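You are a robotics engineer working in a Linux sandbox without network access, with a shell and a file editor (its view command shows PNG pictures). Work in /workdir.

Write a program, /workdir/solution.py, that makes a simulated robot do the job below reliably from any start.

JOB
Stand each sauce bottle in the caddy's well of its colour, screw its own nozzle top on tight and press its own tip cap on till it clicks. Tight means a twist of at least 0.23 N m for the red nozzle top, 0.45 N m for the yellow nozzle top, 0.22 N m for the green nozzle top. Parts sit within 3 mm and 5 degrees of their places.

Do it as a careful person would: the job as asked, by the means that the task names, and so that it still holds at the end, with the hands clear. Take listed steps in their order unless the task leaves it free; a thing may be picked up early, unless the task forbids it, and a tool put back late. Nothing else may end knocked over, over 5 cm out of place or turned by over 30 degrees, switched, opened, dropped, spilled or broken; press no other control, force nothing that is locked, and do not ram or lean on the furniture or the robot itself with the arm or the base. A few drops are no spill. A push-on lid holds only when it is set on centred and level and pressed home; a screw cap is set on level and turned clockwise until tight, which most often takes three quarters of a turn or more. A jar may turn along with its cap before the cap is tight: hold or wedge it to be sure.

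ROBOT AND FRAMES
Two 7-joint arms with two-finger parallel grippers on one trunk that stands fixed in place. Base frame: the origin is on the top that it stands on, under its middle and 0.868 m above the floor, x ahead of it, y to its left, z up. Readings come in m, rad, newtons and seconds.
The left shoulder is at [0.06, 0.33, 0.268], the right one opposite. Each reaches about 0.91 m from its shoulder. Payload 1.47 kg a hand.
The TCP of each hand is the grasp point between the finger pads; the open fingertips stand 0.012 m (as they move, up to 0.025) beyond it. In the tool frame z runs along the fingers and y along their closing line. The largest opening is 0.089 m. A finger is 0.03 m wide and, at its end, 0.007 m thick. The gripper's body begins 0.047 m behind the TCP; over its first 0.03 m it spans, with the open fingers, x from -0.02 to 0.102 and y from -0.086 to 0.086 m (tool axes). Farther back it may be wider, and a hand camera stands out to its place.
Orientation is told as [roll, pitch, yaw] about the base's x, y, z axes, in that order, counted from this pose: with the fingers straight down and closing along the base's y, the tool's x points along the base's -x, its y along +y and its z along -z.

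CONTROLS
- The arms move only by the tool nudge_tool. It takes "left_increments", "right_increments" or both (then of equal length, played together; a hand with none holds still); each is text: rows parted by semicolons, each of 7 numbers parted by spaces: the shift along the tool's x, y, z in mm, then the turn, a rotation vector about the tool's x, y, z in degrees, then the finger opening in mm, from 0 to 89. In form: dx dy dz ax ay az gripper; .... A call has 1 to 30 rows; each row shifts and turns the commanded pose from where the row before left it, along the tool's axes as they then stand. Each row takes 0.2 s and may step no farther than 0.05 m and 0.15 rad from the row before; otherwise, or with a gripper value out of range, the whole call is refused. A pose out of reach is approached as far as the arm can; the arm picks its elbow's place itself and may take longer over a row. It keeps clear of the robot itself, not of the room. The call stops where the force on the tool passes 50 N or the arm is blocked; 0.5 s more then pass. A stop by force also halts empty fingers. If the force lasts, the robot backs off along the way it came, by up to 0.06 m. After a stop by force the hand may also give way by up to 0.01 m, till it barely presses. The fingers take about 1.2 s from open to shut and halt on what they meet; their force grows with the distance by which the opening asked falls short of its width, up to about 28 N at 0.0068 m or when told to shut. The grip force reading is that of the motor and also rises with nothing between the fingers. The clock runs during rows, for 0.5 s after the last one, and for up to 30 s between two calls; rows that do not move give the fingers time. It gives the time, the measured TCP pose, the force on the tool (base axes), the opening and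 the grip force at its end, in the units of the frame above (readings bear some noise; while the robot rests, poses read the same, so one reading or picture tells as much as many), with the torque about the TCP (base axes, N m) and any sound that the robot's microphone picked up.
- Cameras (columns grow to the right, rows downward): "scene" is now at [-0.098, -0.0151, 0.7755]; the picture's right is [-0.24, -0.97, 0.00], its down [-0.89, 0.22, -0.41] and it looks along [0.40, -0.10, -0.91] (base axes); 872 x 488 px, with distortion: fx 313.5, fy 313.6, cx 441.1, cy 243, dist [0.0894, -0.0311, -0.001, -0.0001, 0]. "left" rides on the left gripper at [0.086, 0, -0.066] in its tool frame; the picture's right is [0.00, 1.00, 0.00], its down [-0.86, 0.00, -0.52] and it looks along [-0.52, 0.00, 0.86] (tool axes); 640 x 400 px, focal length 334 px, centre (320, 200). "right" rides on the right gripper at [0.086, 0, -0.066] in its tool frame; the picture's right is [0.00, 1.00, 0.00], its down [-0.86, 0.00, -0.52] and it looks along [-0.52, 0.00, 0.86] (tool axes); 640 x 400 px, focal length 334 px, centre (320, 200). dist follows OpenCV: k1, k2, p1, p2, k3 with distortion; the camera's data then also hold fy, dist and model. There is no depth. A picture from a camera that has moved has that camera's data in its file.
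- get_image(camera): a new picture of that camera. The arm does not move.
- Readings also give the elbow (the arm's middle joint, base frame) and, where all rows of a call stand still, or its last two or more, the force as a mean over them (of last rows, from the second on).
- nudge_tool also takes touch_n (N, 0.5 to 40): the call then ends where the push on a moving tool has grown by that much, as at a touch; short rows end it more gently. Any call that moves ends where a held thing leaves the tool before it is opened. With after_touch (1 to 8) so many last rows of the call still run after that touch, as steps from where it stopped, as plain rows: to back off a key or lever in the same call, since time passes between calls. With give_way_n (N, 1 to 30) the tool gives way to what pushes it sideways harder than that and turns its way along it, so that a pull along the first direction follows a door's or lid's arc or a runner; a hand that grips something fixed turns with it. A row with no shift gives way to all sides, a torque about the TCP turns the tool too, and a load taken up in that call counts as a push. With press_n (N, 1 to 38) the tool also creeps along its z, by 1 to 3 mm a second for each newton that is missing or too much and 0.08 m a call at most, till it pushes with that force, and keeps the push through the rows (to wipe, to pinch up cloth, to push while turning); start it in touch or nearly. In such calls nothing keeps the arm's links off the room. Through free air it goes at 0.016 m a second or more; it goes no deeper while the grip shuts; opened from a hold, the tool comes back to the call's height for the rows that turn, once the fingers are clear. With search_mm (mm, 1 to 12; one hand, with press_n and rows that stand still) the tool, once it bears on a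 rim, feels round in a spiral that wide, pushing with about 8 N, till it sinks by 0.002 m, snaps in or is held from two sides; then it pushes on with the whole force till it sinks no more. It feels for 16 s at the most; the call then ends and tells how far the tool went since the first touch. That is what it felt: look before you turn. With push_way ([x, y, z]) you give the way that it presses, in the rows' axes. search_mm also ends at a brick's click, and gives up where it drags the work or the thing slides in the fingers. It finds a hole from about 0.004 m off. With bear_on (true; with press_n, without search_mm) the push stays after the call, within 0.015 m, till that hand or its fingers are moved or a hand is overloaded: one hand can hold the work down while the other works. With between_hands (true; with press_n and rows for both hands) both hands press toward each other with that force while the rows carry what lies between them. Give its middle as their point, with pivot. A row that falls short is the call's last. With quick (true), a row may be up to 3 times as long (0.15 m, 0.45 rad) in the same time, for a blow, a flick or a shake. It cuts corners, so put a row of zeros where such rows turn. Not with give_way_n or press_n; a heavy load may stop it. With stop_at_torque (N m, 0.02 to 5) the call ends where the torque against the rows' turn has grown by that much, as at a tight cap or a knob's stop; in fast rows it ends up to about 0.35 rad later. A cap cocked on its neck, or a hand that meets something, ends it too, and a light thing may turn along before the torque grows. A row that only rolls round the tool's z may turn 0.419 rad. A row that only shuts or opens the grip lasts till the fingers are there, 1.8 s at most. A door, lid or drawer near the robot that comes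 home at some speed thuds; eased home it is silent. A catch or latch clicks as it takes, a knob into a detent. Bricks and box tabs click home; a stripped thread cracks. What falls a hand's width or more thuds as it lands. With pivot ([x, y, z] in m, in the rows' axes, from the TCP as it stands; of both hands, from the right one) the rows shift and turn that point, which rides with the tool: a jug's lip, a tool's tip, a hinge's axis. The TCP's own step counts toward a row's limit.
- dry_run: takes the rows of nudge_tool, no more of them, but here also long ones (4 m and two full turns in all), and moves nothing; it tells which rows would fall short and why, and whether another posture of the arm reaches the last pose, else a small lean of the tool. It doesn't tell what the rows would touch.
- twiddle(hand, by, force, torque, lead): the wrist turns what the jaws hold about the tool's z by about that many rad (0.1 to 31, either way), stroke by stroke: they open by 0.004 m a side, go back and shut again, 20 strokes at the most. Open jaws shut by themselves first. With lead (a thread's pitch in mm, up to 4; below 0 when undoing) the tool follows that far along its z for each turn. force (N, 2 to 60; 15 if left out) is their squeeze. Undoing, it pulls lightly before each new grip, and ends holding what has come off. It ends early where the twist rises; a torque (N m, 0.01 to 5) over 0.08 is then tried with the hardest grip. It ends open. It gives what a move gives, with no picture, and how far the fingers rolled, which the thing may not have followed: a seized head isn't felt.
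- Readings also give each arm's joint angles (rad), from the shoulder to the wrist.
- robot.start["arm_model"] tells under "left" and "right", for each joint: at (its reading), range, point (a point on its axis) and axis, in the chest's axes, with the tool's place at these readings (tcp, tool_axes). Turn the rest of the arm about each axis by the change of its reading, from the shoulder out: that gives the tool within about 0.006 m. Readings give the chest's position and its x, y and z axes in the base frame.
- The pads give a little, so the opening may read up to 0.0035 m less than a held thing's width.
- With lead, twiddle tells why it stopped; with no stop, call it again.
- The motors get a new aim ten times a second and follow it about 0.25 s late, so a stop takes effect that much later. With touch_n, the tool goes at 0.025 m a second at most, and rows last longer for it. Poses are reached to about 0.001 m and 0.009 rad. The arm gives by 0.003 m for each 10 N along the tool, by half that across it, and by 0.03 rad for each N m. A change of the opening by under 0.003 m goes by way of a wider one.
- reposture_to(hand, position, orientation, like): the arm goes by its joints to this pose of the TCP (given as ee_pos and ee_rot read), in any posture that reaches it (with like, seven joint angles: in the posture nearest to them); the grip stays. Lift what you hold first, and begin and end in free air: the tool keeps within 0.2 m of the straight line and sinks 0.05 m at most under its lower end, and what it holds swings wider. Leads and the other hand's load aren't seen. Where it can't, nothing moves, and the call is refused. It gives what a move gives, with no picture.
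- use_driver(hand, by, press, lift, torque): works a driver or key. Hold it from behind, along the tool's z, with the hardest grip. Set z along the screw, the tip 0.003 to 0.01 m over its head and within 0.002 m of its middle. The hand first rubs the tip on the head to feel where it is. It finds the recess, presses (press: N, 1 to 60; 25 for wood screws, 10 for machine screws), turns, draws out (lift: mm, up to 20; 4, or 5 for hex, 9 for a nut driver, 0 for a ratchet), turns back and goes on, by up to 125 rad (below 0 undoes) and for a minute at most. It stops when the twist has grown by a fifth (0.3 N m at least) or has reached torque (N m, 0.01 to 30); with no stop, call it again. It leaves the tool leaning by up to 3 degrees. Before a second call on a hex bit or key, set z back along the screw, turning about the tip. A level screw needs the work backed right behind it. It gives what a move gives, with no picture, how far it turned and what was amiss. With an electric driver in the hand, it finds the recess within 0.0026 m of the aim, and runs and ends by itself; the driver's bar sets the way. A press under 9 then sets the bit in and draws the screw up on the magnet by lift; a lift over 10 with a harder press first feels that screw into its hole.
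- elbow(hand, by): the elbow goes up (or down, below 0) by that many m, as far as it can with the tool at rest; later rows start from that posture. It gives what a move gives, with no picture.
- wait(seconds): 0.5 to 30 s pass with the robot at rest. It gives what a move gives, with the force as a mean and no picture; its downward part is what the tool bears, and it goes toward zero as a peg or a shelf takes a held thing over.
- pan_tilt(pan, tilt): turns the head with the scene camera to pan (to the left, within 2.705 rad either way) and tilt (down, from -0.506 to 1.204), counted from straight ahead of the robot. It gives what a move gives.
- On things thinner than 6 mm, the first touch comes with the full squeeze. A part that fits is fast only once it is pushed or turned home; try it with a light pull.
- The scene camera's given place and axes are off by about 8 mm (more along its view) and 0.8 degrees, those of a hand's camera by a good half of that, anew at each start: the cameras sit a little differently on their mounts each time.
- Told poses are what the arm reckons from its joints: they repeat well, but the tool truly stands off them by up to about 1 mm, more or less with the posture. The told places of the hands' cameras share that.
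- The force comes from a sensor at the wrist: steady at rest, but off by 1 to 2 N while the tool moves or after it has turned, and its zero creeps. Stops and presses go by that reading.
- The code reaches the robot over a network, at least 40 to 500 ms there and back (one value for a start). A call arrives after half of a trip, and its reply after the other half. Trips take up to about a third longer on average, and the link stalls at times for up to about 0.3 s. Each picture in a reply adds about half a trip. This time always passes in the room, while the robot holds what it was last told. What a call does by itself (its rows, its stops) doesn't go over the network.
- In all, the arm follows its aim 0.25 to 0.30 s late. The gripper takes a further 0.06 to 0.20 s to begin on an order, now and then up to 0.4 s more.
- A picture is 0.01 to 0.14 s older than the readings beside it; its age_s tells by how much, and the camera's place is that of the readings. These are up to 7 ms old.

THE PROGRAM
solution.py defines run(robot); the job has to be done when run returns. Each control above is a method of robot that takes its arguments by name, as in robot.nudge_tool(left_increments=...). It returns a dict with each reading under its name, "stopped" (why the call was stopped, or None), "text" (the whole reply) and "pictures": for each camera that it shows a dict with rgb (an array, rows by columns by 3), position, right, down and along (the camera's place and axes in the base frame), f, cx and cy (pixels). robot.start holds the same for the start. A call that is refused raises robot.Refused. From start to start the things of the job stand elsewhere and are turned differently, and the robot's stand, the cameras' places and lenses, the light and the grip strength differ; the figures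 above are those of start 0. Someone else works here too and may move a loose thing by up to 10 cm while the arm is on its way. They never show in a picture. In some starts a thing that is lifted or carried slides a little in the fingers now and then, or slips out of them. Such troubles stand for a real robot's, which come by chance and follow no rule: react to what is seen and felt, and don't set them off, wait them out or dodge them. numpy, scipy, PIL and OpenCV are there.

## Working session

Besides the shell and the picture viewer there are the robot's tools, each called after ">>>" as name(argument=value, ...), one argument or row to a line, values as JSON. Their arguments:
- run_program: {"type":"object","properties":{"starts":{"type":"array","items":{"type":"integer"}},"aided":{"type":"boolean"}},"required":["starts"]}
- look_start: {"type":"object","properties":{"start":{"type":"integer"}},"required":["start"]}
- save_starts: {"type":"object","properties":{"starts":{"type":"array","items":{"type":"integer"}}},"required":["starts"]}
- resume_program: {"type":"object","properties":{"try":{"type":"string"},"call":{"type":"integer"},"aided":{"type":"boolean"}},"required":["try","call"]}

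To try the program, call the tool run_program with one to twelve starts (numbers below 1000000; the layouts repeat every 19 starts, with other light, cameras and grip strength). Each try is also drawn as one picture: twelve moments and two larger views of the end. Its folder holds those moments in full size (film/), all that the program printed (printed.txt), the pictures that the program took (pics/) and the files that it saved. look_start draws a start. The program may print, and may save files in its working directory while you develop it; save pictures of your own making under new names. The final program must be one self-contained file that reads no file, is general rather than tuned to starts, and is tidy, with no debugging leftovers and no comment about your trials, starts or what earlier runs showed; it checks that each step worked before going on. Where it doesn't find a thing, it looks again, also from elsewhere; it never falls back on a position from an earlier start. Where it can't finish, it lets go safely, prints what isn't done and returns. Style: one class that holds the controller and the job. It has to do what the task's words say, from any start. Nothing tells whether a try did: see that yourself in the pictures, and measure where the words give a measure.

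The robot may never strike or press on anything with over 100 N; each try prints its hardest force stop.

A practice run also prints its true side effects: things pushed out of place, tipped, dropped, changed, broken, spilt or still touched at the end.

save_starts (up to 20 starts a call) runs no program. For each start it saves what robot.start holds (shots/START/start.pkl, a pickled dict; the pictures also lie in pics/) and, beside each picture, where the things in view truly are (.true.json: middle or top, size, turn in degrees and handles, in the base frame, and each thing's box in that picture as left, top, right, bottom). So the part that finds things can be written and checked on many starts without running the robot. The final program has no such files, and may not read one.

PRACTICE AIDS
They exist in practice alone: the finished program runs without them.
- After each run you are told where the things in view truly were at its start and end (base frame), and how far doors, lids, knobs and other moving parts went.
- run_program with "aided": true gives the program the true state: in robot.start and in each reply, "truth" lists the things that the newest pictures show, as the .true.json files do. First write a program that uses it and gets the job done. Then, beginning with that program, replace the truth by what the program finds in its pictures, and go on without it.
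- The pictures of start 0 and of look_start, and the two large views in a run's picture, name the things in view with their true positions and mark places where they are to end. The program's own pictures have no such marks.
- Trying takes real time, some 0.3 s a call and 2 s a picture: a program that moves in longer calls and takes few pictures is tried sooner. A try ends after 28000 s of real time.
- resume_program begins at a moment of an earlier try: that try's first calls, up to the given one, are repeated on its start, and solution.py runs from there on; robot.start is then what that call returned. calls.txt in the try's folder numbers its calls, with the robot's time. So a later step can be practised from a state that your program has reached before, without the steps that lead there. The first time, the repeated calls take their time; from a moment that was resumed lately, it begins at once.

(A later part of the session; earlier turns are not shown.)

```bash
cd /workdir; ls runs; ls work; cat work/mock.py work/t8.py work/shots.py work/seg.sh work/inhand.py
```

```text
002_start0
003_start0
004_start5
005_start5
006_start5
007_start5
008_start5
009_start5
010_start5
011_start5
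012_start5
013_start5
014_start5
015_start5
016_start9
017_start6
018_start0
018_start9
base.py
build.sh
cal9.npy
cal9f.npy
caps.py
dev.py
e1.py
e2.py
e3.py
e4.py
e5.py
e6.py
inhand.py
kin.py
lay.pkl
lay.py
m.png
m2.png
mock.py
model.py
mont.py
ov.py
ov0.png
ov1.png
ov2.png
ov3.png
ov4.png
ovl.py
ovl2.py
seg.sh
sheet.py
shots.py
show.sh
t1.py
t10.py
t11.py
t2.py
t3.py
t4.py
t5.py
t6.py
t7.py
t8.py
t9.py
vis0.py
import sys,pickle,time,numpy as np
sys.path.insert(0,'src')
import job as J
from job import *
if not hasattr(SauceBottleJob,'model_shape'):
    SauceBottleJob.model_shape=lambda s,k: Record(radius=max(r for r,h in OUTLINES[k])/1000,height=OUTLINES[k][-1][1]/1000)
LAY=pickle.load(open('work/lay.pkl','rb'))
def setq(j,h,q):
    j.now[h+'_joint angles']=list(q); T=j.tool_at(h,np.array(q))[0]
    j.now[h+'_ee_pos']=T[:3,3]; j.now[h+'_ee_rot']=Rotation.from_matrix(T[:3,:3]@DOWNWARD).as_euler('xyz')
def make(s):
    st=pickle.load(open(f'shots/{s}/start.pkl','rb')); j=SauceBottleJob(Record(start=st)); T=LAY[s]
    for (k,c),p in j.parts.items():
        t=T.get(f'{c} {NAMES[k]}')
        if t: p.foot=np.r_[t['centre'][:2],0.]; p.error=0.001
    b=np.array(T['large wooden board']['centre'][:2]); cd=np.array(T['bottle caddy']['centre'][:2]) if 'bottle caddy' in T else b-[0.319,0.067]
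    j.wells={c:cd+[0,d] for c,d in zip(COLOURS,(0.088,0,-0.088))}
    g=np.indices(MAP_SIZE).transpose(1,2,0)*MAP_CELL+MAP_CORNER
    j.board=(np.abs(g-b)<[0.2245,0.287]).all(-1); j.board_distance=distance_transform_edt(~j.board)*MAP_CELL
    return j
import sys,re; sys.path.insert(0,'work')
from shots import *
def cases(runs):
    for run in runs:
        S=load(run); first={}
        for s in S:
            l=s['load']['right']
            if not l: first={}; continue
            if s['camera']!='right': continue
            first.setdefault(l[:2],l)
            yield run,s,first[l[:2]]
if __name__=='__main__':
    rng=np.random.default_rng(0); pert=float(sys.argv[1]); R={}; ims=[]
    for run,s,l0 in cases(sys.argv[2:]):
        j,v,im=job_at(s); l=j.load['right']; l.foot,l.axis=l0[2].copy(),l0[3].copy()
        if pert:
            t=spin(np.array([0,rng.normal()*0.1*pert,0])); pad=np.array([0,0,0.01]); l.foot=t@(l.foot-pad)+pad+rng.normal(size=3)*(0.003,0,0.004)*pert; l.axis=t@l.axis
        t0=time.time(); sc=j.gauge('right',v); dt=time.time()-t0
        p=held(j,'right'); T=j.tool('right'); tr=s['truth'].get(j.name(l.part))
        e=1000*(p.foot+p.axis*j.shapes[p.kind].height/2-tr['centre'])@T[:3,:3] if tr else np.zeros(3)
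        dp=np.degrees(np.arctan2(l.axis[0],-l.axis[2])-np.arctan2(l0[3][0],-l0[3][2]))
        R.setdefault((p.kind,run),[]).append(np.r_[1000*(l.foot-l0[2]),dp,e,sc])
    for k,v in sorted(R.items()):
        v=np.array(v); print(k,len(v),'dfoot/dpitch/err/score mean',v.mean(0),'sd',v.std(0)[:4],'max',np.abs(v[:,:4]).max(0),'minscore %.2f'%v[:,-1].min())
    print(dt)
import sys,glob,json,pickle
sys.path.insert(0,'work')
from mock import *
np.set_printoptions(precision=2,suppress=True,linewidth=220)
_J={}
def load(run):
    d=glob.glob(f'runs/{run}*')[0]; S=pickle.load(open(d+'/shots.pkl','rb'))
    files=[f for f in sorted(glob.glob(d+'/pics/*.png'),key=lambda f:int(f.split('/')[-1].split('_')[0])) if not f.split('/')[-1].startswith('000_')]
    byn={int(f.split('/')[-1].split('_')[0]):f for f in files}
    for i,s in enumerate(S):
        s['file']=files[i] if len(files)==len(S) else None; s['run']=d
    return S
def job_at(s):
    if 'j' not in _J: _J['j']=SauceBottleJob(Record(start=pickle.load(open('shots/0/start.pkl','rb'))))
    j=_J['j']; j.now=dict(s['now']); j.mounts=dict(s['mounts']); j.wells=dict(s['wells'])
    for k,v in s['parts'].items():
        for a,b in v.items(): setattr(j.parts[k],a,b.copy() if isinstance(b,np.ndarray) else b)
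    for h,l in s['load'].items(): j.load[h]=l and Record(part=j.parts[l[0],l[1]],foot=l[2].copy(),axis=l[3].copy())
    p=dict(s['pic']); p['rgb']=cv2.imread(s['file'])[:,:,::-1].copy()
    return j,j.digest(s['camera'],p),p['rgb']
def draw(j,v,im,parts,col=(0,255,255),sc=1):
    for p in parts:
        m=j.silhouette(v,[p]); 
        for c in cv2.findContours(m,cv2.RETR_LIST,cv2.CHAIN_APPROX_NONE)[0]: cv2.polylines(im,[np.int32((c+0.5)*sc)],True,col,1)
def held(j,h):
    l=j.load[h]; T=j.tool(h); return Record(kind=l.part.kind,colour=l.part.colour,foot=moved(T,l.foot[None])[0],axis=T[:3,:3]@l.axis)
def sheet(ims,cols,out='work/m.png'):
    ims=list(ims)
    while len(ims)%cols: ims.append(ims[0]*0)
    cv2.imwrite(out,np.vstack([np.hstack(ims[i:i+cols]) for i in range(0,len(ims),cols)])[:,:,::-1])
if __name__=='__main__':
    S=load(sys.argv[1]); sc=float(sys.argv[2]); cols=int(sys.argv[3]); ns=list(map(int,sys.argv[4:])); ims=[]
    for s in S:
        if not ns: print(s['n'],s['camera'],s['file'],s['stack'][-4:]); continue
        if s['n'] in ns:
            j,v,im=job_at(s); im=cv2.resize(im,None,fx=sc,fy=sc,interpolation=cv2.INTER_AREA if sc<1 else cv2.INTER_CUBIC)
            draw(j,v,im,[p for p in j.parts.values() if p.foot is not None]+[held(j,h) for h in HANDS if j.load[h]],sc=sc)
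            im=cv2.resize(im,(int(640*sc),int(400*sc))); cv2.putText(im,str(s['n']),(3,16),0,0.6,(255,0,255),2); ims.append(im)
    if ns: sheet(ims,cols)
#!/bin/bash
# seg.sh RUN from to : compact calls
awk -v a=$2 -v b=$3 '/^  [0-9]+ /{n=$1} n>=a&&n<=b' runs/$1/out.txt | sed -E 's/ q\[[^]]*\]//; s/\[0.0, 0.0, 0.0, 0.0, 0.0, 0.0\]/0/; s/-?0\.0,/0,/g; s/, /,/g; s/(right|left) joints allow.*//' | sed "s/the force on the tool changed.*\(INHAND\|$\)/touch \1/; s/stopped in //; s/(right hand): //" | cut -c1-${4:-250}
import sys,re
for f in sys.argv[1:]:
    print(f); cur=[]; name=''
    def flush():
        if cur:
            out=[]
            for n,v,t in cur:
                if not out or max(abs(a-b) for a,b in zip(v,out[-1][1]))>=2 or abs(t-out[-1][2])>=3: out.append((n,v,t))
            print('  ',name,' '.join(f'{n}:{v}t{t}' for n,v,t in out).replace(', ',','))
        cur.clear()
    for l in open(f+'/out.txt'):
        if l.startswith('== pick'): flush(); name=l[8:].split('(')[0]
        m=re.match(r'  (\d+) .*INHAND (\[.*?\]) tilt (\d+)',l)
        if m: cur.append((int(m[1]),eval(m[2]),int(m[3])))
    flush()
```

```bash
cd /workdir && grep -v '^  [0-9]' runs/017_start6/out.txt | cut -c1-260 | head -120; grep -rh "dry_run\|would fall short\|every row is in reach" runs/*/printed.txt runs/*/out.txt 2>/dev/null | cut -c1-500 | head -8; grep -h "out of reach" runs/018_start9/out.txt | cut -c1-900 | head -3
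```

```text
== survey  (call 0, cpu 1)
     seen scene rb 0.99 e21.7 [-1  1 -1]; rt 0.99 e21.4 [-3  2  0]; yb 0.89 e27.4 [-3  5 -1]; gb 1.00 e22.0 [-4  6 -1]
     seen right rc 0.97 e11.1 [5 2 0]; yt 0.99 e10.6 [ 8 -1  0]; gt 1.00 e11.3 [12 -1  0]
     seen left yc 0.87 e13.6 [ 2 -4  0]
     seen scene rb 1.00 e21.5 [-1  1 -1]; rt 1.00 e21.1 [-3  2  0]; yb 0.99 e22.1 [-3  5 -1]; gb 1.00 e22.0 [-4  6 -1]
     seen right rb 0.87 e14.8 [-8  7 -1]; rt 1.00 e11.8 [-8 10  0]; rc 1.00 e11.0 [-8  0  0]; yb 0.78 e20.9 [-5 14 -1]; yt 1.00 e10.9 [-5 -2  0]; gb 1.00 e22.0 [-4  6 -1]; gt 1.00 e10.5 [-3 -3  0]; gc 0.94 e11.6 [-4  0  0]
     seen right rb 1.00 e9.9 [ 0  4 -1]; rt 1.00 e10.7 [1 7 0]; yb 1.00 e11.8 [ 3 12 -1]; gb 1.00 e22.0 [-4  6 -1]
     seen right rb 1.00 e9.9 [ 0  4 -1]; rt 1.00 e10.2 [-6  9  0]; gb 1.00 e22.0 [-4  6 -1]
     seen right rb 1.00 e9.9 [ 0  4 -1]; rt 1.00 e9.3 [-8  2  0]; rc 0.94 e12.6 [-10 -11   0]; gt 1.00 e10.5 [-3 -3  0]
     seen right rb 1.00 e9.9 [ 0  4 -1]; rc 1.00 e11.1 [ -3 -12   0]; gt 1.00 e12.5 [  2 -17   0]; gc 0.99 e11.8 [  1 -13   0]
     mount [ 0.0048 -0.0021  0.0066] [ 0.0076 -0.0036  0.0015] {'red': array([ 0.2854, -0.143 ]), 'yellow': array([ 0.2851, -0.2308]), 'green': array([ 0.2846, -0.3188])} [0.285, -0.23, 0.026]
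     seen right rb 1.00 e2.7 [ 1  1 -1]; rt 0.99 e3.6 [ 1 -1  0]; yb 0.97 e5.5 [ 2  1 -1]; yc 0.93 e7.4 [ 2 -3  0]; gb 0.57 e19.3 [ 2  1 -1]
     seen right rb 1.00 e2.7 [ 1  1 -1]; rt 0.99 e3.7 [ 1 -1  0]; gb 0.54 e19.3 [ 2  0 -1]
     seen right rb 1.00 e2.7 [ 1  1 -1]; rt 0.99 e2.6 [ 1 -1  0]; rc 0.99 e5.3 [-2 -2  0]; gt 0.74 e11.9 [-1 -3  0]
     seen right rb 0.87 e3.2 [ 0  0 -1]; rc 0.99 e4.3 [-1 -1  0]; gt 0.99 e6.2 [-1 -3  0]; gc 0.99 e4.8 [ 0 -3  0]
     seen scene rb 0.87 e3.2 [ 0  0 -1]; rt 0.99 e2.6 [ 1 -1  0]; yb 0.97 e5.5 [ 2  1 -1]; yt 1.00 e10.9 [-5 -2  0]; gb 1.00 e22.0 [-3  6 -1]; gt 0.99 e6.2 [-1 -3  0]
     seen right rb 0.87 e3.2 [ 0  0 -1]; rt 0.99 e2.6 [ 1 -1  0]; rc 0.98 e4.4 [-1  0  0]; yt 0.99 e4.5 [-1  0  0]; gt 0.99 e3.9 [-2 -1  0]; gc 0.97 e3.5 [-1 -1  0]
     seen right rb 0.87 e3.2 [ 0  0 -1]; rc 0.98 e3.6 [0 0 0]; yt 0.99 e2.6 [-1  0  0]; gt 1.00 e2.3 [-1 -1  0]; gc 1.00 e2.7 [ 0 -1  0]
     seen right rb 0.87 e3.2 [ 0  0 -1]; rt 0.99 e3.3 [ 0 -1  0]; rc 0.98 e3.6 [0 0 0]; yb 0.83 e3.9 [ 0  0 -1]
     seen right rb 0.87 e3.2 [ 0  0 -1]; rc 0.99 e4.4 [ 0 -1  0]; yt 0.99 e2.6 [-1  0  0]; gt 1.00 e2.3 [-1 -1  0]; gc 1.00 e2.7 [ 0 -1  0]
     seen right rb 0.87 e3.2 [ 0  0 -1]; rt 1.00 e3.4 [-1 -2  0]; yb 0.83 e3.9 [ 0  0 -1]; gb 0.59 e6.3 [ 0 -1 -1]; gt 1.00 e2.3 [-1 -1  0]; gc 1.00 e2.7 [ 0 -1  0]
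== relay red tip cap (call 38, cpu 18)
== take red tip cap (call 38, cpu 18)
== pick right red tip cap (call 40, cpu 21)
     seen right rb 0.87 e3.2 [ 0  0 -1]; yb 0.83 e3.9 [ 0  0 -1]; gb 0.59 e6.3 [ 0 -1 -1]
     seen right rc 0.95 e1.8 [-1 -1  0]; yb 0.83 e3.9 [ 0  0 -1]
== set_down right (call 57, cpu 22)
     gauge [11.99  0.25 31.32] pitch -33.7 agree 0.54 red tip cap: err [-0.1  0.6 -0.1] true [0.15, -0.58, 0.195] tilt 0
     seen right rb 0.87 e3.2 [ 0  0 -1]; gc 0.99 e3.2 [-1 -1  0]
== stand_bottle green sauce bottle (call 64, cpu 25)
== take green sauce bottle (call 64, cpu 25)
== pick right green sauce bottle (call 66, cpu 29)
     seen right rt 1.00 e3.4 [-1 -2  0]; yb 0.83 e3.9 [ 0  0 -1]; yc 0.71 e3.0 [ 0 -1  0]; gb 0.57 e5.1 [ 0 -1 -1]
== line_up green sauce bottle (call 81, cpu 29)
     gauge [ -0.35   0.6  108.47] pitch 0.2 agree 0.86 green sauce bottle: err [-0.1 -1.  -0.3] true [0.285, -0.318, 0.272] tilt 0
     measure well [ 0.2849 -0.3189] [0.285, -0.23, 0.026] [] []
== insert  (call 89, cpu 31)
== set_top green nozzle top (call 96, cpu 31)
== take green nozzle top (call 96, cpu 31)
== pick right green nozzle top (call 98, cpu 31)
     seen right rc 0.95 e3.0 [0 0 0]; yt 0.99 e2.4 [0 0 0]; gt 0.99 e1.8 [-1 -1  0]; gc 0.98 e2.5 [ 0 -1  0]
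     seen right yt 0.99 e2.4 [0 0 0]; gt 1.00 e1.2 [ 0 -1  0]; gc 0.98 e2.5 [ 0 -1  0]
== line_up green nozzle top (call 115, cpu 32)
     gauge [-0.58  0.58 27.6 ] pitch 0.0 agree 0.98 green nozzle top: err [ 0.3 -0.5 -0.7] true [0.284, -0.319, 0.245] tilt 0
     measure well [ 0.285 -0.319] [0.285, -0.23, 0.026] ['green sauce bottle: err [ 0.5 -0.8 -0.5] true [0.284, -0.317, 0.08] tilt 0'] [np.float64(0.84), np.float64(0.88)]
== insert  (call 123, cpu 34)
== tighten green nozzle top (call 132, cpu 34)
== hold_bottle green (call 132, cpu 34)
     measure well [ 0.2848 -0.3191] [0.285, -0.23, 0.026] ['green sauce bottle: err [ 0.7 -2.5 -0.5] true [0.285, -0.317, 0.08] tilt 0', 'green nozzle top: err [-0.1 -1.1  0.3] true [0.285, -0.317, 0.17] tilt 0'] [np.float64(0.79)]
     measure well [ 0.2848 -0.319 ] [0.285, -0.23, 0.026] ['green sauce bottle: err [ 1.3 -2.6 -0.5] true [0.284, -0.317, 0.08] tilt 0', 'green nozzle top: err [ 0.5 -1.2  1. ] true [0.284, -0.317, 0.17] tilt 0'] [np.float64(0.81)]
##### The green nozzle top took a twist of 0.35 N m.
== press_cap green tip cap (call 232, cpu 40)
== take green tip cap (call 232, cpu 40)
== pick right green tip cap (call 233, cpu 41)
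     seen right rb 0.87 e3.2 [ 0  0 -1]; rc 1.00 e2.2 [ 0 -1  0]; gc 0.89 e2.3 [ 0 -1  0]
     seen right gc 0.98 e1.1 [ 0 -1  0]
== line_up green tip cap (call 249, cpu 42)
     gauge [-1.52 -0.1  29.64] pitch -0.1 agree 0.59 green tip cap: err [ 0.   1.4 -2.1] true [0.285, -0.318, 0.23] tilt 0
     measure well [ 0.285  -0.3192] [0.285, -0.23, 0.026] ['green sauce bottle: err [ 0.4 -2.2 -0.5] true [0.285, -0.316, 0.08] tilt 0', 'green nozzle top: err [-0.4 -0.8  0.3] true [0.285, -0.316, 0.162] tilt 0'] [np.float64(0.84), np.float64(0.81)]
== insert  (call 256, cpu 43)
== stand_bottle yellow sauce bottle (call 268, cpu 43)
== take yellow sauce bottle (call 268, cpu 43)
== pick right yellow sauce bottle (call 270, cpu 46)
     seen right rt 1.00 e2.2 [-1 -1  0]; yb 0.72 e3.2 [ 0  0 -1]; yc 1.00 e1.9 [ 0 -2  0]
== line_up yellow sauce bottle (call 285, cpu 47)
     gauge [  0.29   1.91 104.57] pitch 1.2 agree 0.56 yellow sauce bottle: err [ 2.7 -0.5  4.1] true [0.286, -0.231, 0.272] tilt 0
     measure well [ 0.2849 -0.231 ] [0.285, -0.23, 0.026] [] []
== insert  (call 293, cpu 48)
== set_top yellow nozzle top (call 300, cpu 48)
== take yellow nozzle top (call 300, cpu 48)
== pick right yellow nozzle top (call 302, cpu 48)
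     seen right rc 0.98 e2.4 [ 0 -1  0]; yt 0.90 e2.2 [0 0 0]
     seen right yt 0.97 e1.3 [ 0 -1  0]
== line_up yellow nozzle top (call 319, cpu 49)
     gauge [ 0.43  0.56 26.47] pitch -0.5 agree 0.63 yellow nozzle top: err [-0.5 -0.5 -0.5] true [0.285, -0.23, 0.245] tilt 0
     measure well [ 0.2851 -0.2308] [0.285, -0.23, 0.026] ['yellow sauce bottle: err [ 0.4 -0.5 -0.5] true [0.284, -0.229, 0.08] tilt 0'] [np.float64(0.88), np.float64(0.86)]
== insert  (call 326, cpu 50)
== tighten yellow nozzle top (call 335, cpu 50)
== hold_bottle yellow (call 335, cpu 50)
     measure well [ 0.2848 -0.2308] [0.285, -0.23, 0.026] ['yellow sauce bottle: err [-1.  -2.2 -0.5] true [0.285, -0.229, 0.08] tilt 0', 'yellow nozzle top: err [-0.8 -1.   0.8] true [0.285, -0.229, 0.17] tilt 0'] [np.float64(0.84)]
     measure well [ 0.2848 -0.2308] [0.285, -0.23, 0.026] ['yellow sauce bottle: err [-1.  -3.2 -0.5] true [0.285, -0.228, 0.08] tilt 0', 'yellow nozzle top: err [-0.7 -1.9  2.1] true [0.285, -0.228, 0.17] tilt 0'] [np.float64(0.83)]
##### The yellow nozzle top took a twist of 0.66 N m.
== press_cap yellow tip cap (call 468, cpu 58)
== take yellow tip cap (call 468, cpu 58)
== pick right yellow tip cap (call 470, cpu 58)
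     seen right yc 0.86 e2.5 [ 0 -1  0]
     seen right yc 0.96 e1.2 [ 0 -1  0]
== line_up yellow tip cap (call 482, cpu 59)
     gauge [-2.43  0.09 30.39] pitch -0.5 agree 0.64 yellow tip cap: err [-0.2  1.3 -2.3] true [0.284, -0.228, 0.23] tilt 0
     measure well [ 0.285 -0.231] [0.285, -0.23, 0.026] ['yellow sauce bottle: err [ 0.  -2.1 -0.5] true [0.284, -0.229, 0.08] tilt 0', 'yellow nozzle top: err [ 0.3 -0.8  0.5] true [0.284, -0.229, 0.162] tilt 0'] [np.float64(0.82), np.float64(0.87)]
== insert  (call 490, cpu 61)
== stand_bottle red sauce bottle (call 503, cpu 61)
== take red sauce bottle (call 503, cpu 61)
== pick right red sauce bottle (call 505, cpu 63)
     seen right rb 0.95 e1.7 [ 0 -2 -1]; rc 0.98 e2.4 [ 0 -1  0]
== line_up red sauce bottle (call 520, cpu 63)
     gauge [57.13  0.69 90.31] pitch -33.4 agree 0.90 red sauce bottle: err [ 0.4 -1.2  0.2] true [0.286, -0.141, 0.272] tilt 0
     measure well [ 0.2854 -0.1437] [0.285, -0.23, 0.026] [] []
== insert  (call 523, cpu 64)
== set_top red nozzle top (call 530, cpu 64)
== take red nozzle top (call 530, cpu 64)
== pick right red nozzle top (call 531, cpu 65)
     seen right rt 0.97 e1.9 [ 1 -1  0]
     seen right rt 0.99 e1.2 [ 0 -1  0]
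== line_up red nozzle top (call 546, cpu 65)
##### Trouble: the red nozzle top is not where it should be in the hand.
== set_top red nozzle top (call 553, cpu 66)
== line_up red nozzle top (call 553, cpu 66)
##### Trouble: the red nozzle top is not where it should be in the hand.
== set_top red nozzle top (call 559, cpu 67)
== line_up red nozzle top (call 559, cpu 67)
     gauge [ 0.84 -0.08 26.47] pitch 1.8 agree 0.50 red nozzle top: err [0.3 1.3 0.3] true [0.285, -0.144, 0.245] tilt 0
     measure well [ 0.2853 -0.1426] [0.285, -0.23, 0.026] ['red sauce bottle: err [ 0.5 -0.8 -0.5] true [0.285, -0.141, 0.08] tilt 0'] [np.float64(0.87), np.float64(0.85)]
== insert  (call 565, cpu 69)
== tighten red nozzle top (call 574, cpu 69)
== hold_bottle red (call 574, cpu 69)
     measure well [ 0.285  -0.1428] [0.285, -0.23, 0.026] ['red sauce bottle: err [-0.7 -2.4 -0.5] true [0.286, -0.141, 0.08] tilt 0', 'red nozzle top: err [ 0.6 -2.2  2.1] true [0.286, -0.141, 0.17] tilt 0'] [np.float64(0.84)]
##### The red nozzle top took a twist of 0.37 N m.
== press_cap red tip cap (call 670, cpu 76)
== take red tip cap (call 670, cpu 76)
{'stopped': None, 'text': 'right hand would fall short: row 3 (row 3: the arm is stretched; short by 0.592 m and 0.0 rad; no clear posture reaches the last pose from here)', 'right hand would fall short': 'row 3 (row 3: the arm is stretched; short by 0.592 m and 0.0 rad; no clear posture reaches the last pose from here)', 'truth': [{'name': 'red sauce bottle', 'centre': [0.136, -0.185, 0.073], 'size': [0.052, 0.052, 0.145], 'yaw': 6.0, 'tilt': 0, 'foot_top_z': [0.0, 0.145]}, {'name': 'yellow sau
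{'stopped': None, 'text': 'every row is in reach', 'every row is in reach': '', 'truth': [{'name': 'red sauce bottle', 'centre': [0.136, -0.185, 0.073], 'size': [0.052, 0.052, 0.145], 'yaw': 6.0, 'tilt': 0, 'foot_top_z': [0.0, 0.145]}, {'name': 'yellow sauce bottle', 'centre': [0.286, -0.229, 0.08], 'size': [0.052, 0.052, 0.145], 'yaw': -28.0, 'tilt': 0, 'foot_top_z': [0.007, 0.152]}, {'name': 'green sauce bottle', 'centre': [0.161, 0.13, 0.073], 'size': [0.052, 0.052, 0.145], 'yaw': 33.0, 'tilt
0.028 0 0.1 [ 0.  0. -1.] right hand would fall short: row 1 (row 1: joint 2, 4 at its end (1 is at the shoulder); short by 0.073 m and 0.0 rad; no clear posture reaches the last pose from here; it does with the tool turned by [-0.367, 0.367, 0.0] rad about the base axes) 1.7
0.028 0 0.13 [ 0.  0. -1.] right hand would fall short: row 1 (row 1: joint 4 at its end (1 is at the shoulder); short by 0.051 m and 0.0 rad; another posture of the arm reaches the last pose) 0.4
0.028 0 0.16 [ 0.  0. -1.] right hand would fall short: row 1 (row 1: joint 4 at its end (1 is at the shoulder); short by 0.025 m and 0.0 rad; another posture of the arm reaches the last pose) 0.4
0.028 0 0.19 [ 0.  0. -1.] every row is in reach 0.6
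0.028 0 0.22 [ 0.  0. -1.] every row is in reach 0.3
0.028 0.26 0.1 [-0.26  0.   -0.97] right hand would fall short: row 1 (row 1: the arm would meet the robot's body; short by 0.015 m and 0.017 rad; no clear posture reaches the last pose from here; it does with the tool turned by [-0.175, 0.192, 0.052] rad about the base axes) 0.6
  46 [83.1|121] r 6r [-68.9, -0.2, 101.7, -0.1, 0.1, -0.1] g63  -> [0.1486, -0.2413, 0.1182] [-0.002, 0.602, -0.525] F[0.2, -0.3, 0.1] T[0.06, 0.02, -0.02] w0.0628 q[0.81, -1.06, -0.85, 3.04, -0.24, 1.38, -2.08]  right hand out of reach, approached as far as the arm can: row 4 (row 4: the arm would meet the robot's body; short by 0.009 m and 0.0 rad)
  49 [85.9|126] r 18r [-49.3, 0.4, 72.2, -0.0, 0.1, -0.1] g63 touch_n=4 -> [0.1487, -0.2413, 0.1184] [-0.002, 0.599, -0.526] F[-0.1, 0.0, 0.0] T[0.0, -0.01, 0.0] w0.0628 q[0.8, -1.06, -0.85, 3.04, -0.24, 1.38, -2.08]  right hand out of reach, approached as far as the arm can: row 1 (row 1: the arm would meet the robot's body; short by 0.005 m and 0.0 rad)
  50 [86.8|127] r 4r [-49.3, 0.4, 72.2, -0.0, 0.1, -0.1] g63  -> [0.1487, -0.2413, 0.1184] [-0.002, 0.599, -0.526] F[0.2, -0.1, 0.0] T[0.03, 0.02, 0.0] w0.0628 q[0.8, -1.06, -0.85, 3.04, -0.24, 1.38, -2.08]  right hand out of reach, approached as far as the arm can: row 1 (row 1: the arm would meet the robot's body; short by 0.029 m and 0.0 rad)
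```

```bash
cd /workdir && grep -l "search_mm" runs/*/*.txt work/*.py | head; grep -h "search_mm" runs/*/out.txt | cut -c1-600 | head -10; grep -n "== insert" runs/018_start0/out.txt | head -20; cat runs/018_start0/printed.txt | head -40; free -m; nproc
```

```text
196:== insert  (call 172, cpu 43)
211:== insert  (call 183, cpu 44)
240:== insert  (call 207, cpu 48)
343:== insert  (call 296, cpu 115)
383:== insert  (call 330, cpu 125)
412:== insert  (call 354, cpu 129)
428:== insert  (call 366, cpu 130)
444:== insert  (call 378, cpu 132)
460:== insert  (call 390, cpu 134)
476:== insert  (call 402, cpu 135)
515:== insert  (call 431, cpu 141)
544:== insert  (call 455, cpu 144)
561:== insert  (call 468, cpu 146)
577:== insert  (call 480, cpu 147)
593:== insert  (call 492, cpu 149)
609:== insert  (call 504, cpu 151)
Trouble: the green sauce bottle did not go into its well.
Trouble: no free way for the right arm.
Trouble: no free way for the right arm.
The green nozzle top took a twist of 0.35 N m.
Trouble: the yellow nozzle top did not go onto the neck.
Trouble: the yellow nozzle top did not go onto the neck.
Trouble: the yellow nozzle top did not go onto the neck.
Trouble: the yellow nozzle top did not go onto the neck.
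Trouble: the yellow nozzle top did not go onto the neck.
Trouble: the red nozzle top did not go onto the neck.
Trouble: the red nozzle top did not go onto the neck.
Trouble: the red nozzle top did not go onto the neck.
Trouble: the red nozzle top did not go onto the neck.
Trouble: the red nozzle top did not go onto the neck.
Not done: red nozzle top, red tip cap, yellow nozzle top, yellow tip cap.
               total        used        free      shared  buff/cache   available
Mem:            3984         308        3582          13         313        3675
Swap:              0           0           0
2
```

```bash
cd /workdir && work/seg.sh 018_start0 170 192 230; echo; work/seg.sh 018_start0 350 368 230; echo; work/seg.sh 018_start0 204 216 230
```

```text
  170 [291.3|399] r repost dq=0.056 -> [0.2327,-0.2679,0.3084] [0,-0.002,-1.831] F[0.4,0.2,-0.4] T[-0.03,0.07,0.01] w0.0501  INHAND [0,0,35] tilt 0
  172 pic right
     gauge [  1.78  -0.85 109.69] pitch -1.6 agree 0.76 green sauce bottle: err [-1.2  0.  -1.8] true [0.233,-0.268,0.273] tilt 0
     measure well [ 0.2346 -0.2681] [0.235,-0.18,0.026] [] []
== insert  (call 172,cpu 43)
  173 [295.1|406] r 6r [3.2,2.7,134.7,0,-1.5,-0.0] g0  -> [0.235,-0.267,0.1733] [-0.003,-0.023,-1.833] F[0.5,0.2,0.0] T[-0.03,0.09,0.01] w0.0501  INHAND [0,0,35] tilt 1
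  174 [296.2|409] r 2r [-0.3,0.8,-0.3,0,0,0.0] g0  -> [0.2361,-0.2672,0.1745] [-0.003,-0.023,-1.833] F[0.5,0.2,-0.3] T[-0.02,0.07,0.0] w0.0501  INHAND [0,0,36] tilt 1
  175 [299.1|414] r 30r [1.3,0.2,59.0,0,0,0.0] g0 touch_n=3 -> [0.2367,-0.2676,0.1556] [-0.003,-0.023,-1.833] F[-0.4,0.3,0.7] T[0.04,0.04,0.0] w0.0501 STOP row 12 touch 
##### Trouble: the green sauce bottle did not go into its well.
== stand_bottle green sauce bottle (call 175,cpu 43)
== line_up green sauce bottle (call 175,cpu 43)
  176 [301.0|418] r 6r [-3.2,-0.4,-139.1,0,0,0.0] g0  -> [0.2356,-0.2673,0.2946] [-0.003,-0.024,-1.833] F[-0.1,0,-0.4] T[-0.01,-0.01,0.0] w0.0501  INHAND [0,1,36] tilt 1
  177 [302.6|421] r repost dq=0.069 -> [0.2359,-0.2673,0.3103] [0,-0.025,-2.096] F[-0.1,-0.1,-0.5] T[0.01,-0.01,0.0] w0.0501  INHAND [0,0,35] tilt 1
  178 [305.0|426] r repost dq=0.092 -> [0.2355,-0.2672,0.3104] [0.023,-0.003,2.787] F[-0.4,-0.3,0.0] T[0.06,-0.07,-0.01] w0.0501  INHAND [1,0,35] tilt 2
  180 pic right
  181 [308.9|434] r repost dq=0.063 -> [0.2351,-0.2669,0.3111] [0.002,-0.024,-2.101] F[-0.1,0,-0.3] T[-0.01,-0.02,0.0] w0.0501  INHAND [0,0,35] tilt 1
  183 pic right
     gauge [  0.94  -0.84 110.2 ] pitch -1.4 agree 0.74 green sauce bottle: err [-1.5 -0.1 -1.8] true [0.235,-0.268,0.275] tilt 1
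     measure well [ 0.2345 -0.2682] [0.235,-0.18,0.026] [] []
== insert  (call 183,cpu 44)
  184 [312.6|443] r 6r [3.8,0.8,136.7,0.1,0,-0.0] g0  -> [0.2356,-0.2669,0.1741] [0.002,-0.025,-2.093] F[-0.3,0,0.0] T[0,-0.04,0.0] w0.0501  INHAND [0,1,35] tilt 1
  185 [319.6|456] r 30r [1.5,-0.1,59.0,0,0,0.0] g0 touch_n=3 -> [0.2355,-0.2681,0.1156] [0,-0.025,-2.093] F[0,-0.1,0.4] T[0.04,0.05,0.0] w0.0501 STOP row 30 touch 
  186 [320.9|458] r 1r 0 g72  -> [0.2355,-0.268,0.1155] [0,-0.025,-2.093] F[0,-0.2,-0.1] T[0.03,0.02,0.0] w0.0723 
  187 [322.6|460] r 5r [-2.8,0,-111.7,0,0,0.0] g72  -> [0.2356,-0.268,0.2272] [-0.004,-0.022,-2.094] F[0,-0.1,-0.3] T[0.01,0,0.01] w0.0723 
== set_top green nozzle top (call 187,cpu 44)
== take green nozzle top (call 187,cpu 44)
  188 [325.1|464] r repost dq=0.015 -> [0.3123,-0.3878,0.2478] [0.051,-0.007,-3.042] F[-0.3,-0.4,0.0] T[0.04,-0.05,-0.01] w0.0723 
  189 [327.0|466] r repost dq=0.005 -> [0.2991,-0.5925,0.2043] [0.003,-0.002,2.36] F[0,0,0.0] T[-0.01,-0.01,0.0] w0.0723 
== pick right green nozzle top (call 189,cpu 45)
  190 [328.3|467] r 1r 0 g63  -> [0.2992,-0.5915,0.2042] [0.001,-0.002,2.36] F[0,-0.1,0.0] T[0.02,0,0.0] w0.0633 
  192 pic right
     seen right rc 0.98 e2.3 [-1  1 -1]; yt 1.00 e2.7 [-1  2  0]; yc 0.97 e2.2 [-2  1  0]; gt 0.96 e1.9 [-1  1  0]; gc 0.96 e2.6 [1 0 0]

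  351 pic right
  352 [710.8|1156] r repost dq=0.044 -> [0.2335,-0.1798,0.2466] [0,0,-1.049] F[1.3,0.5,-0.6] T[-0.07,0.19,0.05] w0.0423  INHAND [0,1,1] tilt 0
  354 pic right
     gauge [ 1.55 -0.88 25.13] pitch 0.2 agree 0.77 yellow nozzle top: err [-2.1  0.2  0.5] true [0.234,-0.179,0.246] tilt 0
     measure well [ 0.2343 -0.1799] [0.235,-0.18,0.026] ['yellow sauce bottle: err [-1.4 -0.4 -0.5] true [0.236,-0.18,0.08] tilt 0'] [np.float64(0.9),np.float64(0.87)]
== insert  (call 354,cpu 129)
  355 [714.2|1163] r 3r [-2.7,1.6,57.5,0,0.2,-0.3] g0  -> [0.236,-0.1818,0.1892] [0.002,0,-1.042] F[1.5,0.6,-0.3] T[-0.08,0.23,0.04] w0.0423  INHAND [0,0,1] tilt 0
  356 [716.4|1167] r 12r [0,0,23.0,0,0,0.0] g0 touch_n=3 -> [0.2368,-0.1813,0.178] [0.002,0,-1.042] F[-0.1,-0.2,0.4] T[0.02,0.01,0.0] w0.0423 STOP row 8 touch 
  357 [719.5|1174] r 10r [0,0,0,0,0,68.8] g0 press_n=7 stop_at_torque=0.15 -> [0.2375,-0.1807,0.1801] [-0.005,0,-2.243] F[-2.5,-1.3,8.6] T[0.18,-0.09,-0.02] w0.0423  INHAND [1,0,1] tilt 0
  358 [720.6|1176] r 2r [0,0,-3.0,0,0,0.0] g0  -> [0.2359,-0.1811,0.1807] [0.003,0,-2.244] F[-1.8,-0.9,3.4] T[0.15,-0.16,-0.03] w0.0423  INHAND [1,1,1] tilt 0
##### Trouble: the yellow nozzle top did not go onto the neck.
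== set_top yellow nozzle top (call 358,cpu 129)
== line_up yellow nozzle top (call 358,cpu 129)
  359 [721.7|1178] r 2r [0,0.1,-29.4,0,0,0.0] g0  -> [0.2363,-0.181,0.209] [0.005,-0.002,-2.242] F[-1.4,-0.5,0.2] T[0.07,-0.2,-0.04] w0.0423  INHAND [0,1,1] tilt 1
  360 [724.5|1183] r repost dq=0.057 -> [0.2363,-0.1816,0.2452] [0,0.002,-1.045] F[-0.4,-0.1,-0.3] T[0.01,-0.05,-0.01] w0.0423  INHAND [1,0,1] tilt 0
  361 [726.8|1188] r repost dq=0.077 -> [0.2358,-0.1818,0.2452] [-0.002,0,-2.445] F[-1.6,-0.7,0.5] T[0.09,-0.23,-0.04] w0.0423  INHAND [1,0,1] tilt 0
  363 pic right
  364 [730.7|1195] r repost dq=0.052 -> [0.2358,-0.1817,0.2456] [-0.002,0.005,-1.046] F[-0.3,0,-0.1] T[0,-0.04,-0.01] w0.0423  INHAND [1,1,1] tilt 0
  366 pic right
     gauge [ 1.67 -0.91 25.12] pitch -0.1 agree 0.74 yellow nozzle top: err [-1.8  0.3  0.5] true [0.236,-0.181,0.245] tilt 0
     measure well [ 0.2345 -0.18  ] [0.235,-0.18,0.026] ['yellow sauce bottle: err [-0.9  0.2 -0.5] true [0.234,-0.181,0.08] tilt 0'] [np.float64(0.88),np.float64(0.88)]
== insert  (call 366,cpu 130)
  367 [734.1|1202] r 3r [0.3,-0.9,56.5,-0.1,-0.4,0.0] g0  -> [0.2346,-0.182,0.1887] [0.004,-0.002,-1.047] F[-0.2,-0.1,-0.1] T[0.01,-0.03,0.0] w0.0423  INHAND [0,0,1] tilt 1
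  368 [736.4|1205] r 12r [0,-0.1,23.0,0,0,0.0] g0 touch_n=3 -> [0.2353,-0.1816,0.178] [0.004,-0.002,-1.047] F[-0.2,-0.1,0.5] T[0,0.01,0.0] w0.0423 STOP row 9 touch 

  204 pic right
  205 [352.4|510] r repost dq=0.005 -> [0.2333,-0.2702,0.2461] [-0.002,0.003,-2.888] F[0.1,0,-0.2] T[0,0.02,0.0] w0.0429  INHAND [1,0,1] tilt 0
  207 pic right
     gauge [ 0.21 -1.09 26.57] pitch 0.1 agree 0.98 green nozzle top: err [-0.7  0.9 -0.5] true [0.234,-0.27,0.245] tilt 0
     measure well [ 0.2343 -0.2679] [0.235,-0.18,0.026] ['green sauce bottle: err [-1.   0.6 -0.5] true [0.236,-0.27,0.08] tilt 0'] [np.float64(0.79),np.float64(0.88)]
== insert  (call 207,cpu 48)
  208 [355.9|518] r 3r [1.4,0.8,55.5,-0.1,0,-0.6] g0  -> [0.235,-0.2702,0.19] [0.002,0.005,-2.871] F[-0.1,-0.2,-0.3] T[0.03,-0.01,0.0] w0.0429  INHAND [1,0,1] tilt 0
  209 [358.9|523] r 12r [-0.1,0,23.0,0,0,0.0] g0 touch_n=3 -> [0.2349,-0.2701,0.1717] [0.002,0.005,-2.871] F[0.1,-0.1,0.6] T[0,0.04,0.0] w0.0429 STOP row 12 touch 
  210 [361.6|529] r 10r [0,0,0,0,0,68.8] g0 press_n=7 stop_at_torque=0.15 -> [0.2354,-0.2693,0.1709] [-0.007,0.003,2.217] F[-0.1,0.5,7.3] T[0.01,0.16,0.03] w0.0429  INHAND [1,0,2] tilt 0
  211 [362.7|531] r 2r [0,0,-3.0,0,0,0.0] g0  -> [0.2352,-0.2695,0.1711] [-0.007,0.004,2.206] F[0.7,1.9,-0.1] T[0.15,0.01,0.02] w0.0429  INHAND [1,0,1] tilt 0
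  212 [364.2|534] r 1r 0 g63  -> [0.235,-0.2701,0.1713] [0,-0.003,2.206] F[0.4,0.1,-0.1] T[-0.01,0.05,0.01] w0.0627 
  213 [365.5|535] r 3r [-0.2,0,-58.2,0,0,0.0] g63  -> [0.2346,-0.27,0.2297] [0.002,0.004,2.206] F[0.6,0.1,-0.1] T[0,0.08,-0.01] w0.0627 
== tighten green nozzle top (call 213,cpu 48)
== hold_bottle green (call 213,cpu 48)
  214 [367.6|538] r 7r [0.7,0.3,-169.8,0,0,0.0] g63  -> [0.2341,-0.27,0.3997] [0.002,0.004,2.206] F[0.3,-0.1,-0.3] T[0.03,0.04,0.0] w0.0627 
  215 [374.4|550] l 1r 0 g74  -> [0.2406,0.6857,0.348] [0.002,0.002,-2.044] F[0.5,0.8,0.6] T[-0.13,0.06,-0.02] w0.0741 
  216 [377.4|554] l repost dq=0.014 -> [0.5525,0.2274,0.2471] [0.568,0.318,2.349] F[0.4,0.5,0.5] T[-0.03,0.04,-0.03] w0.0741 
```

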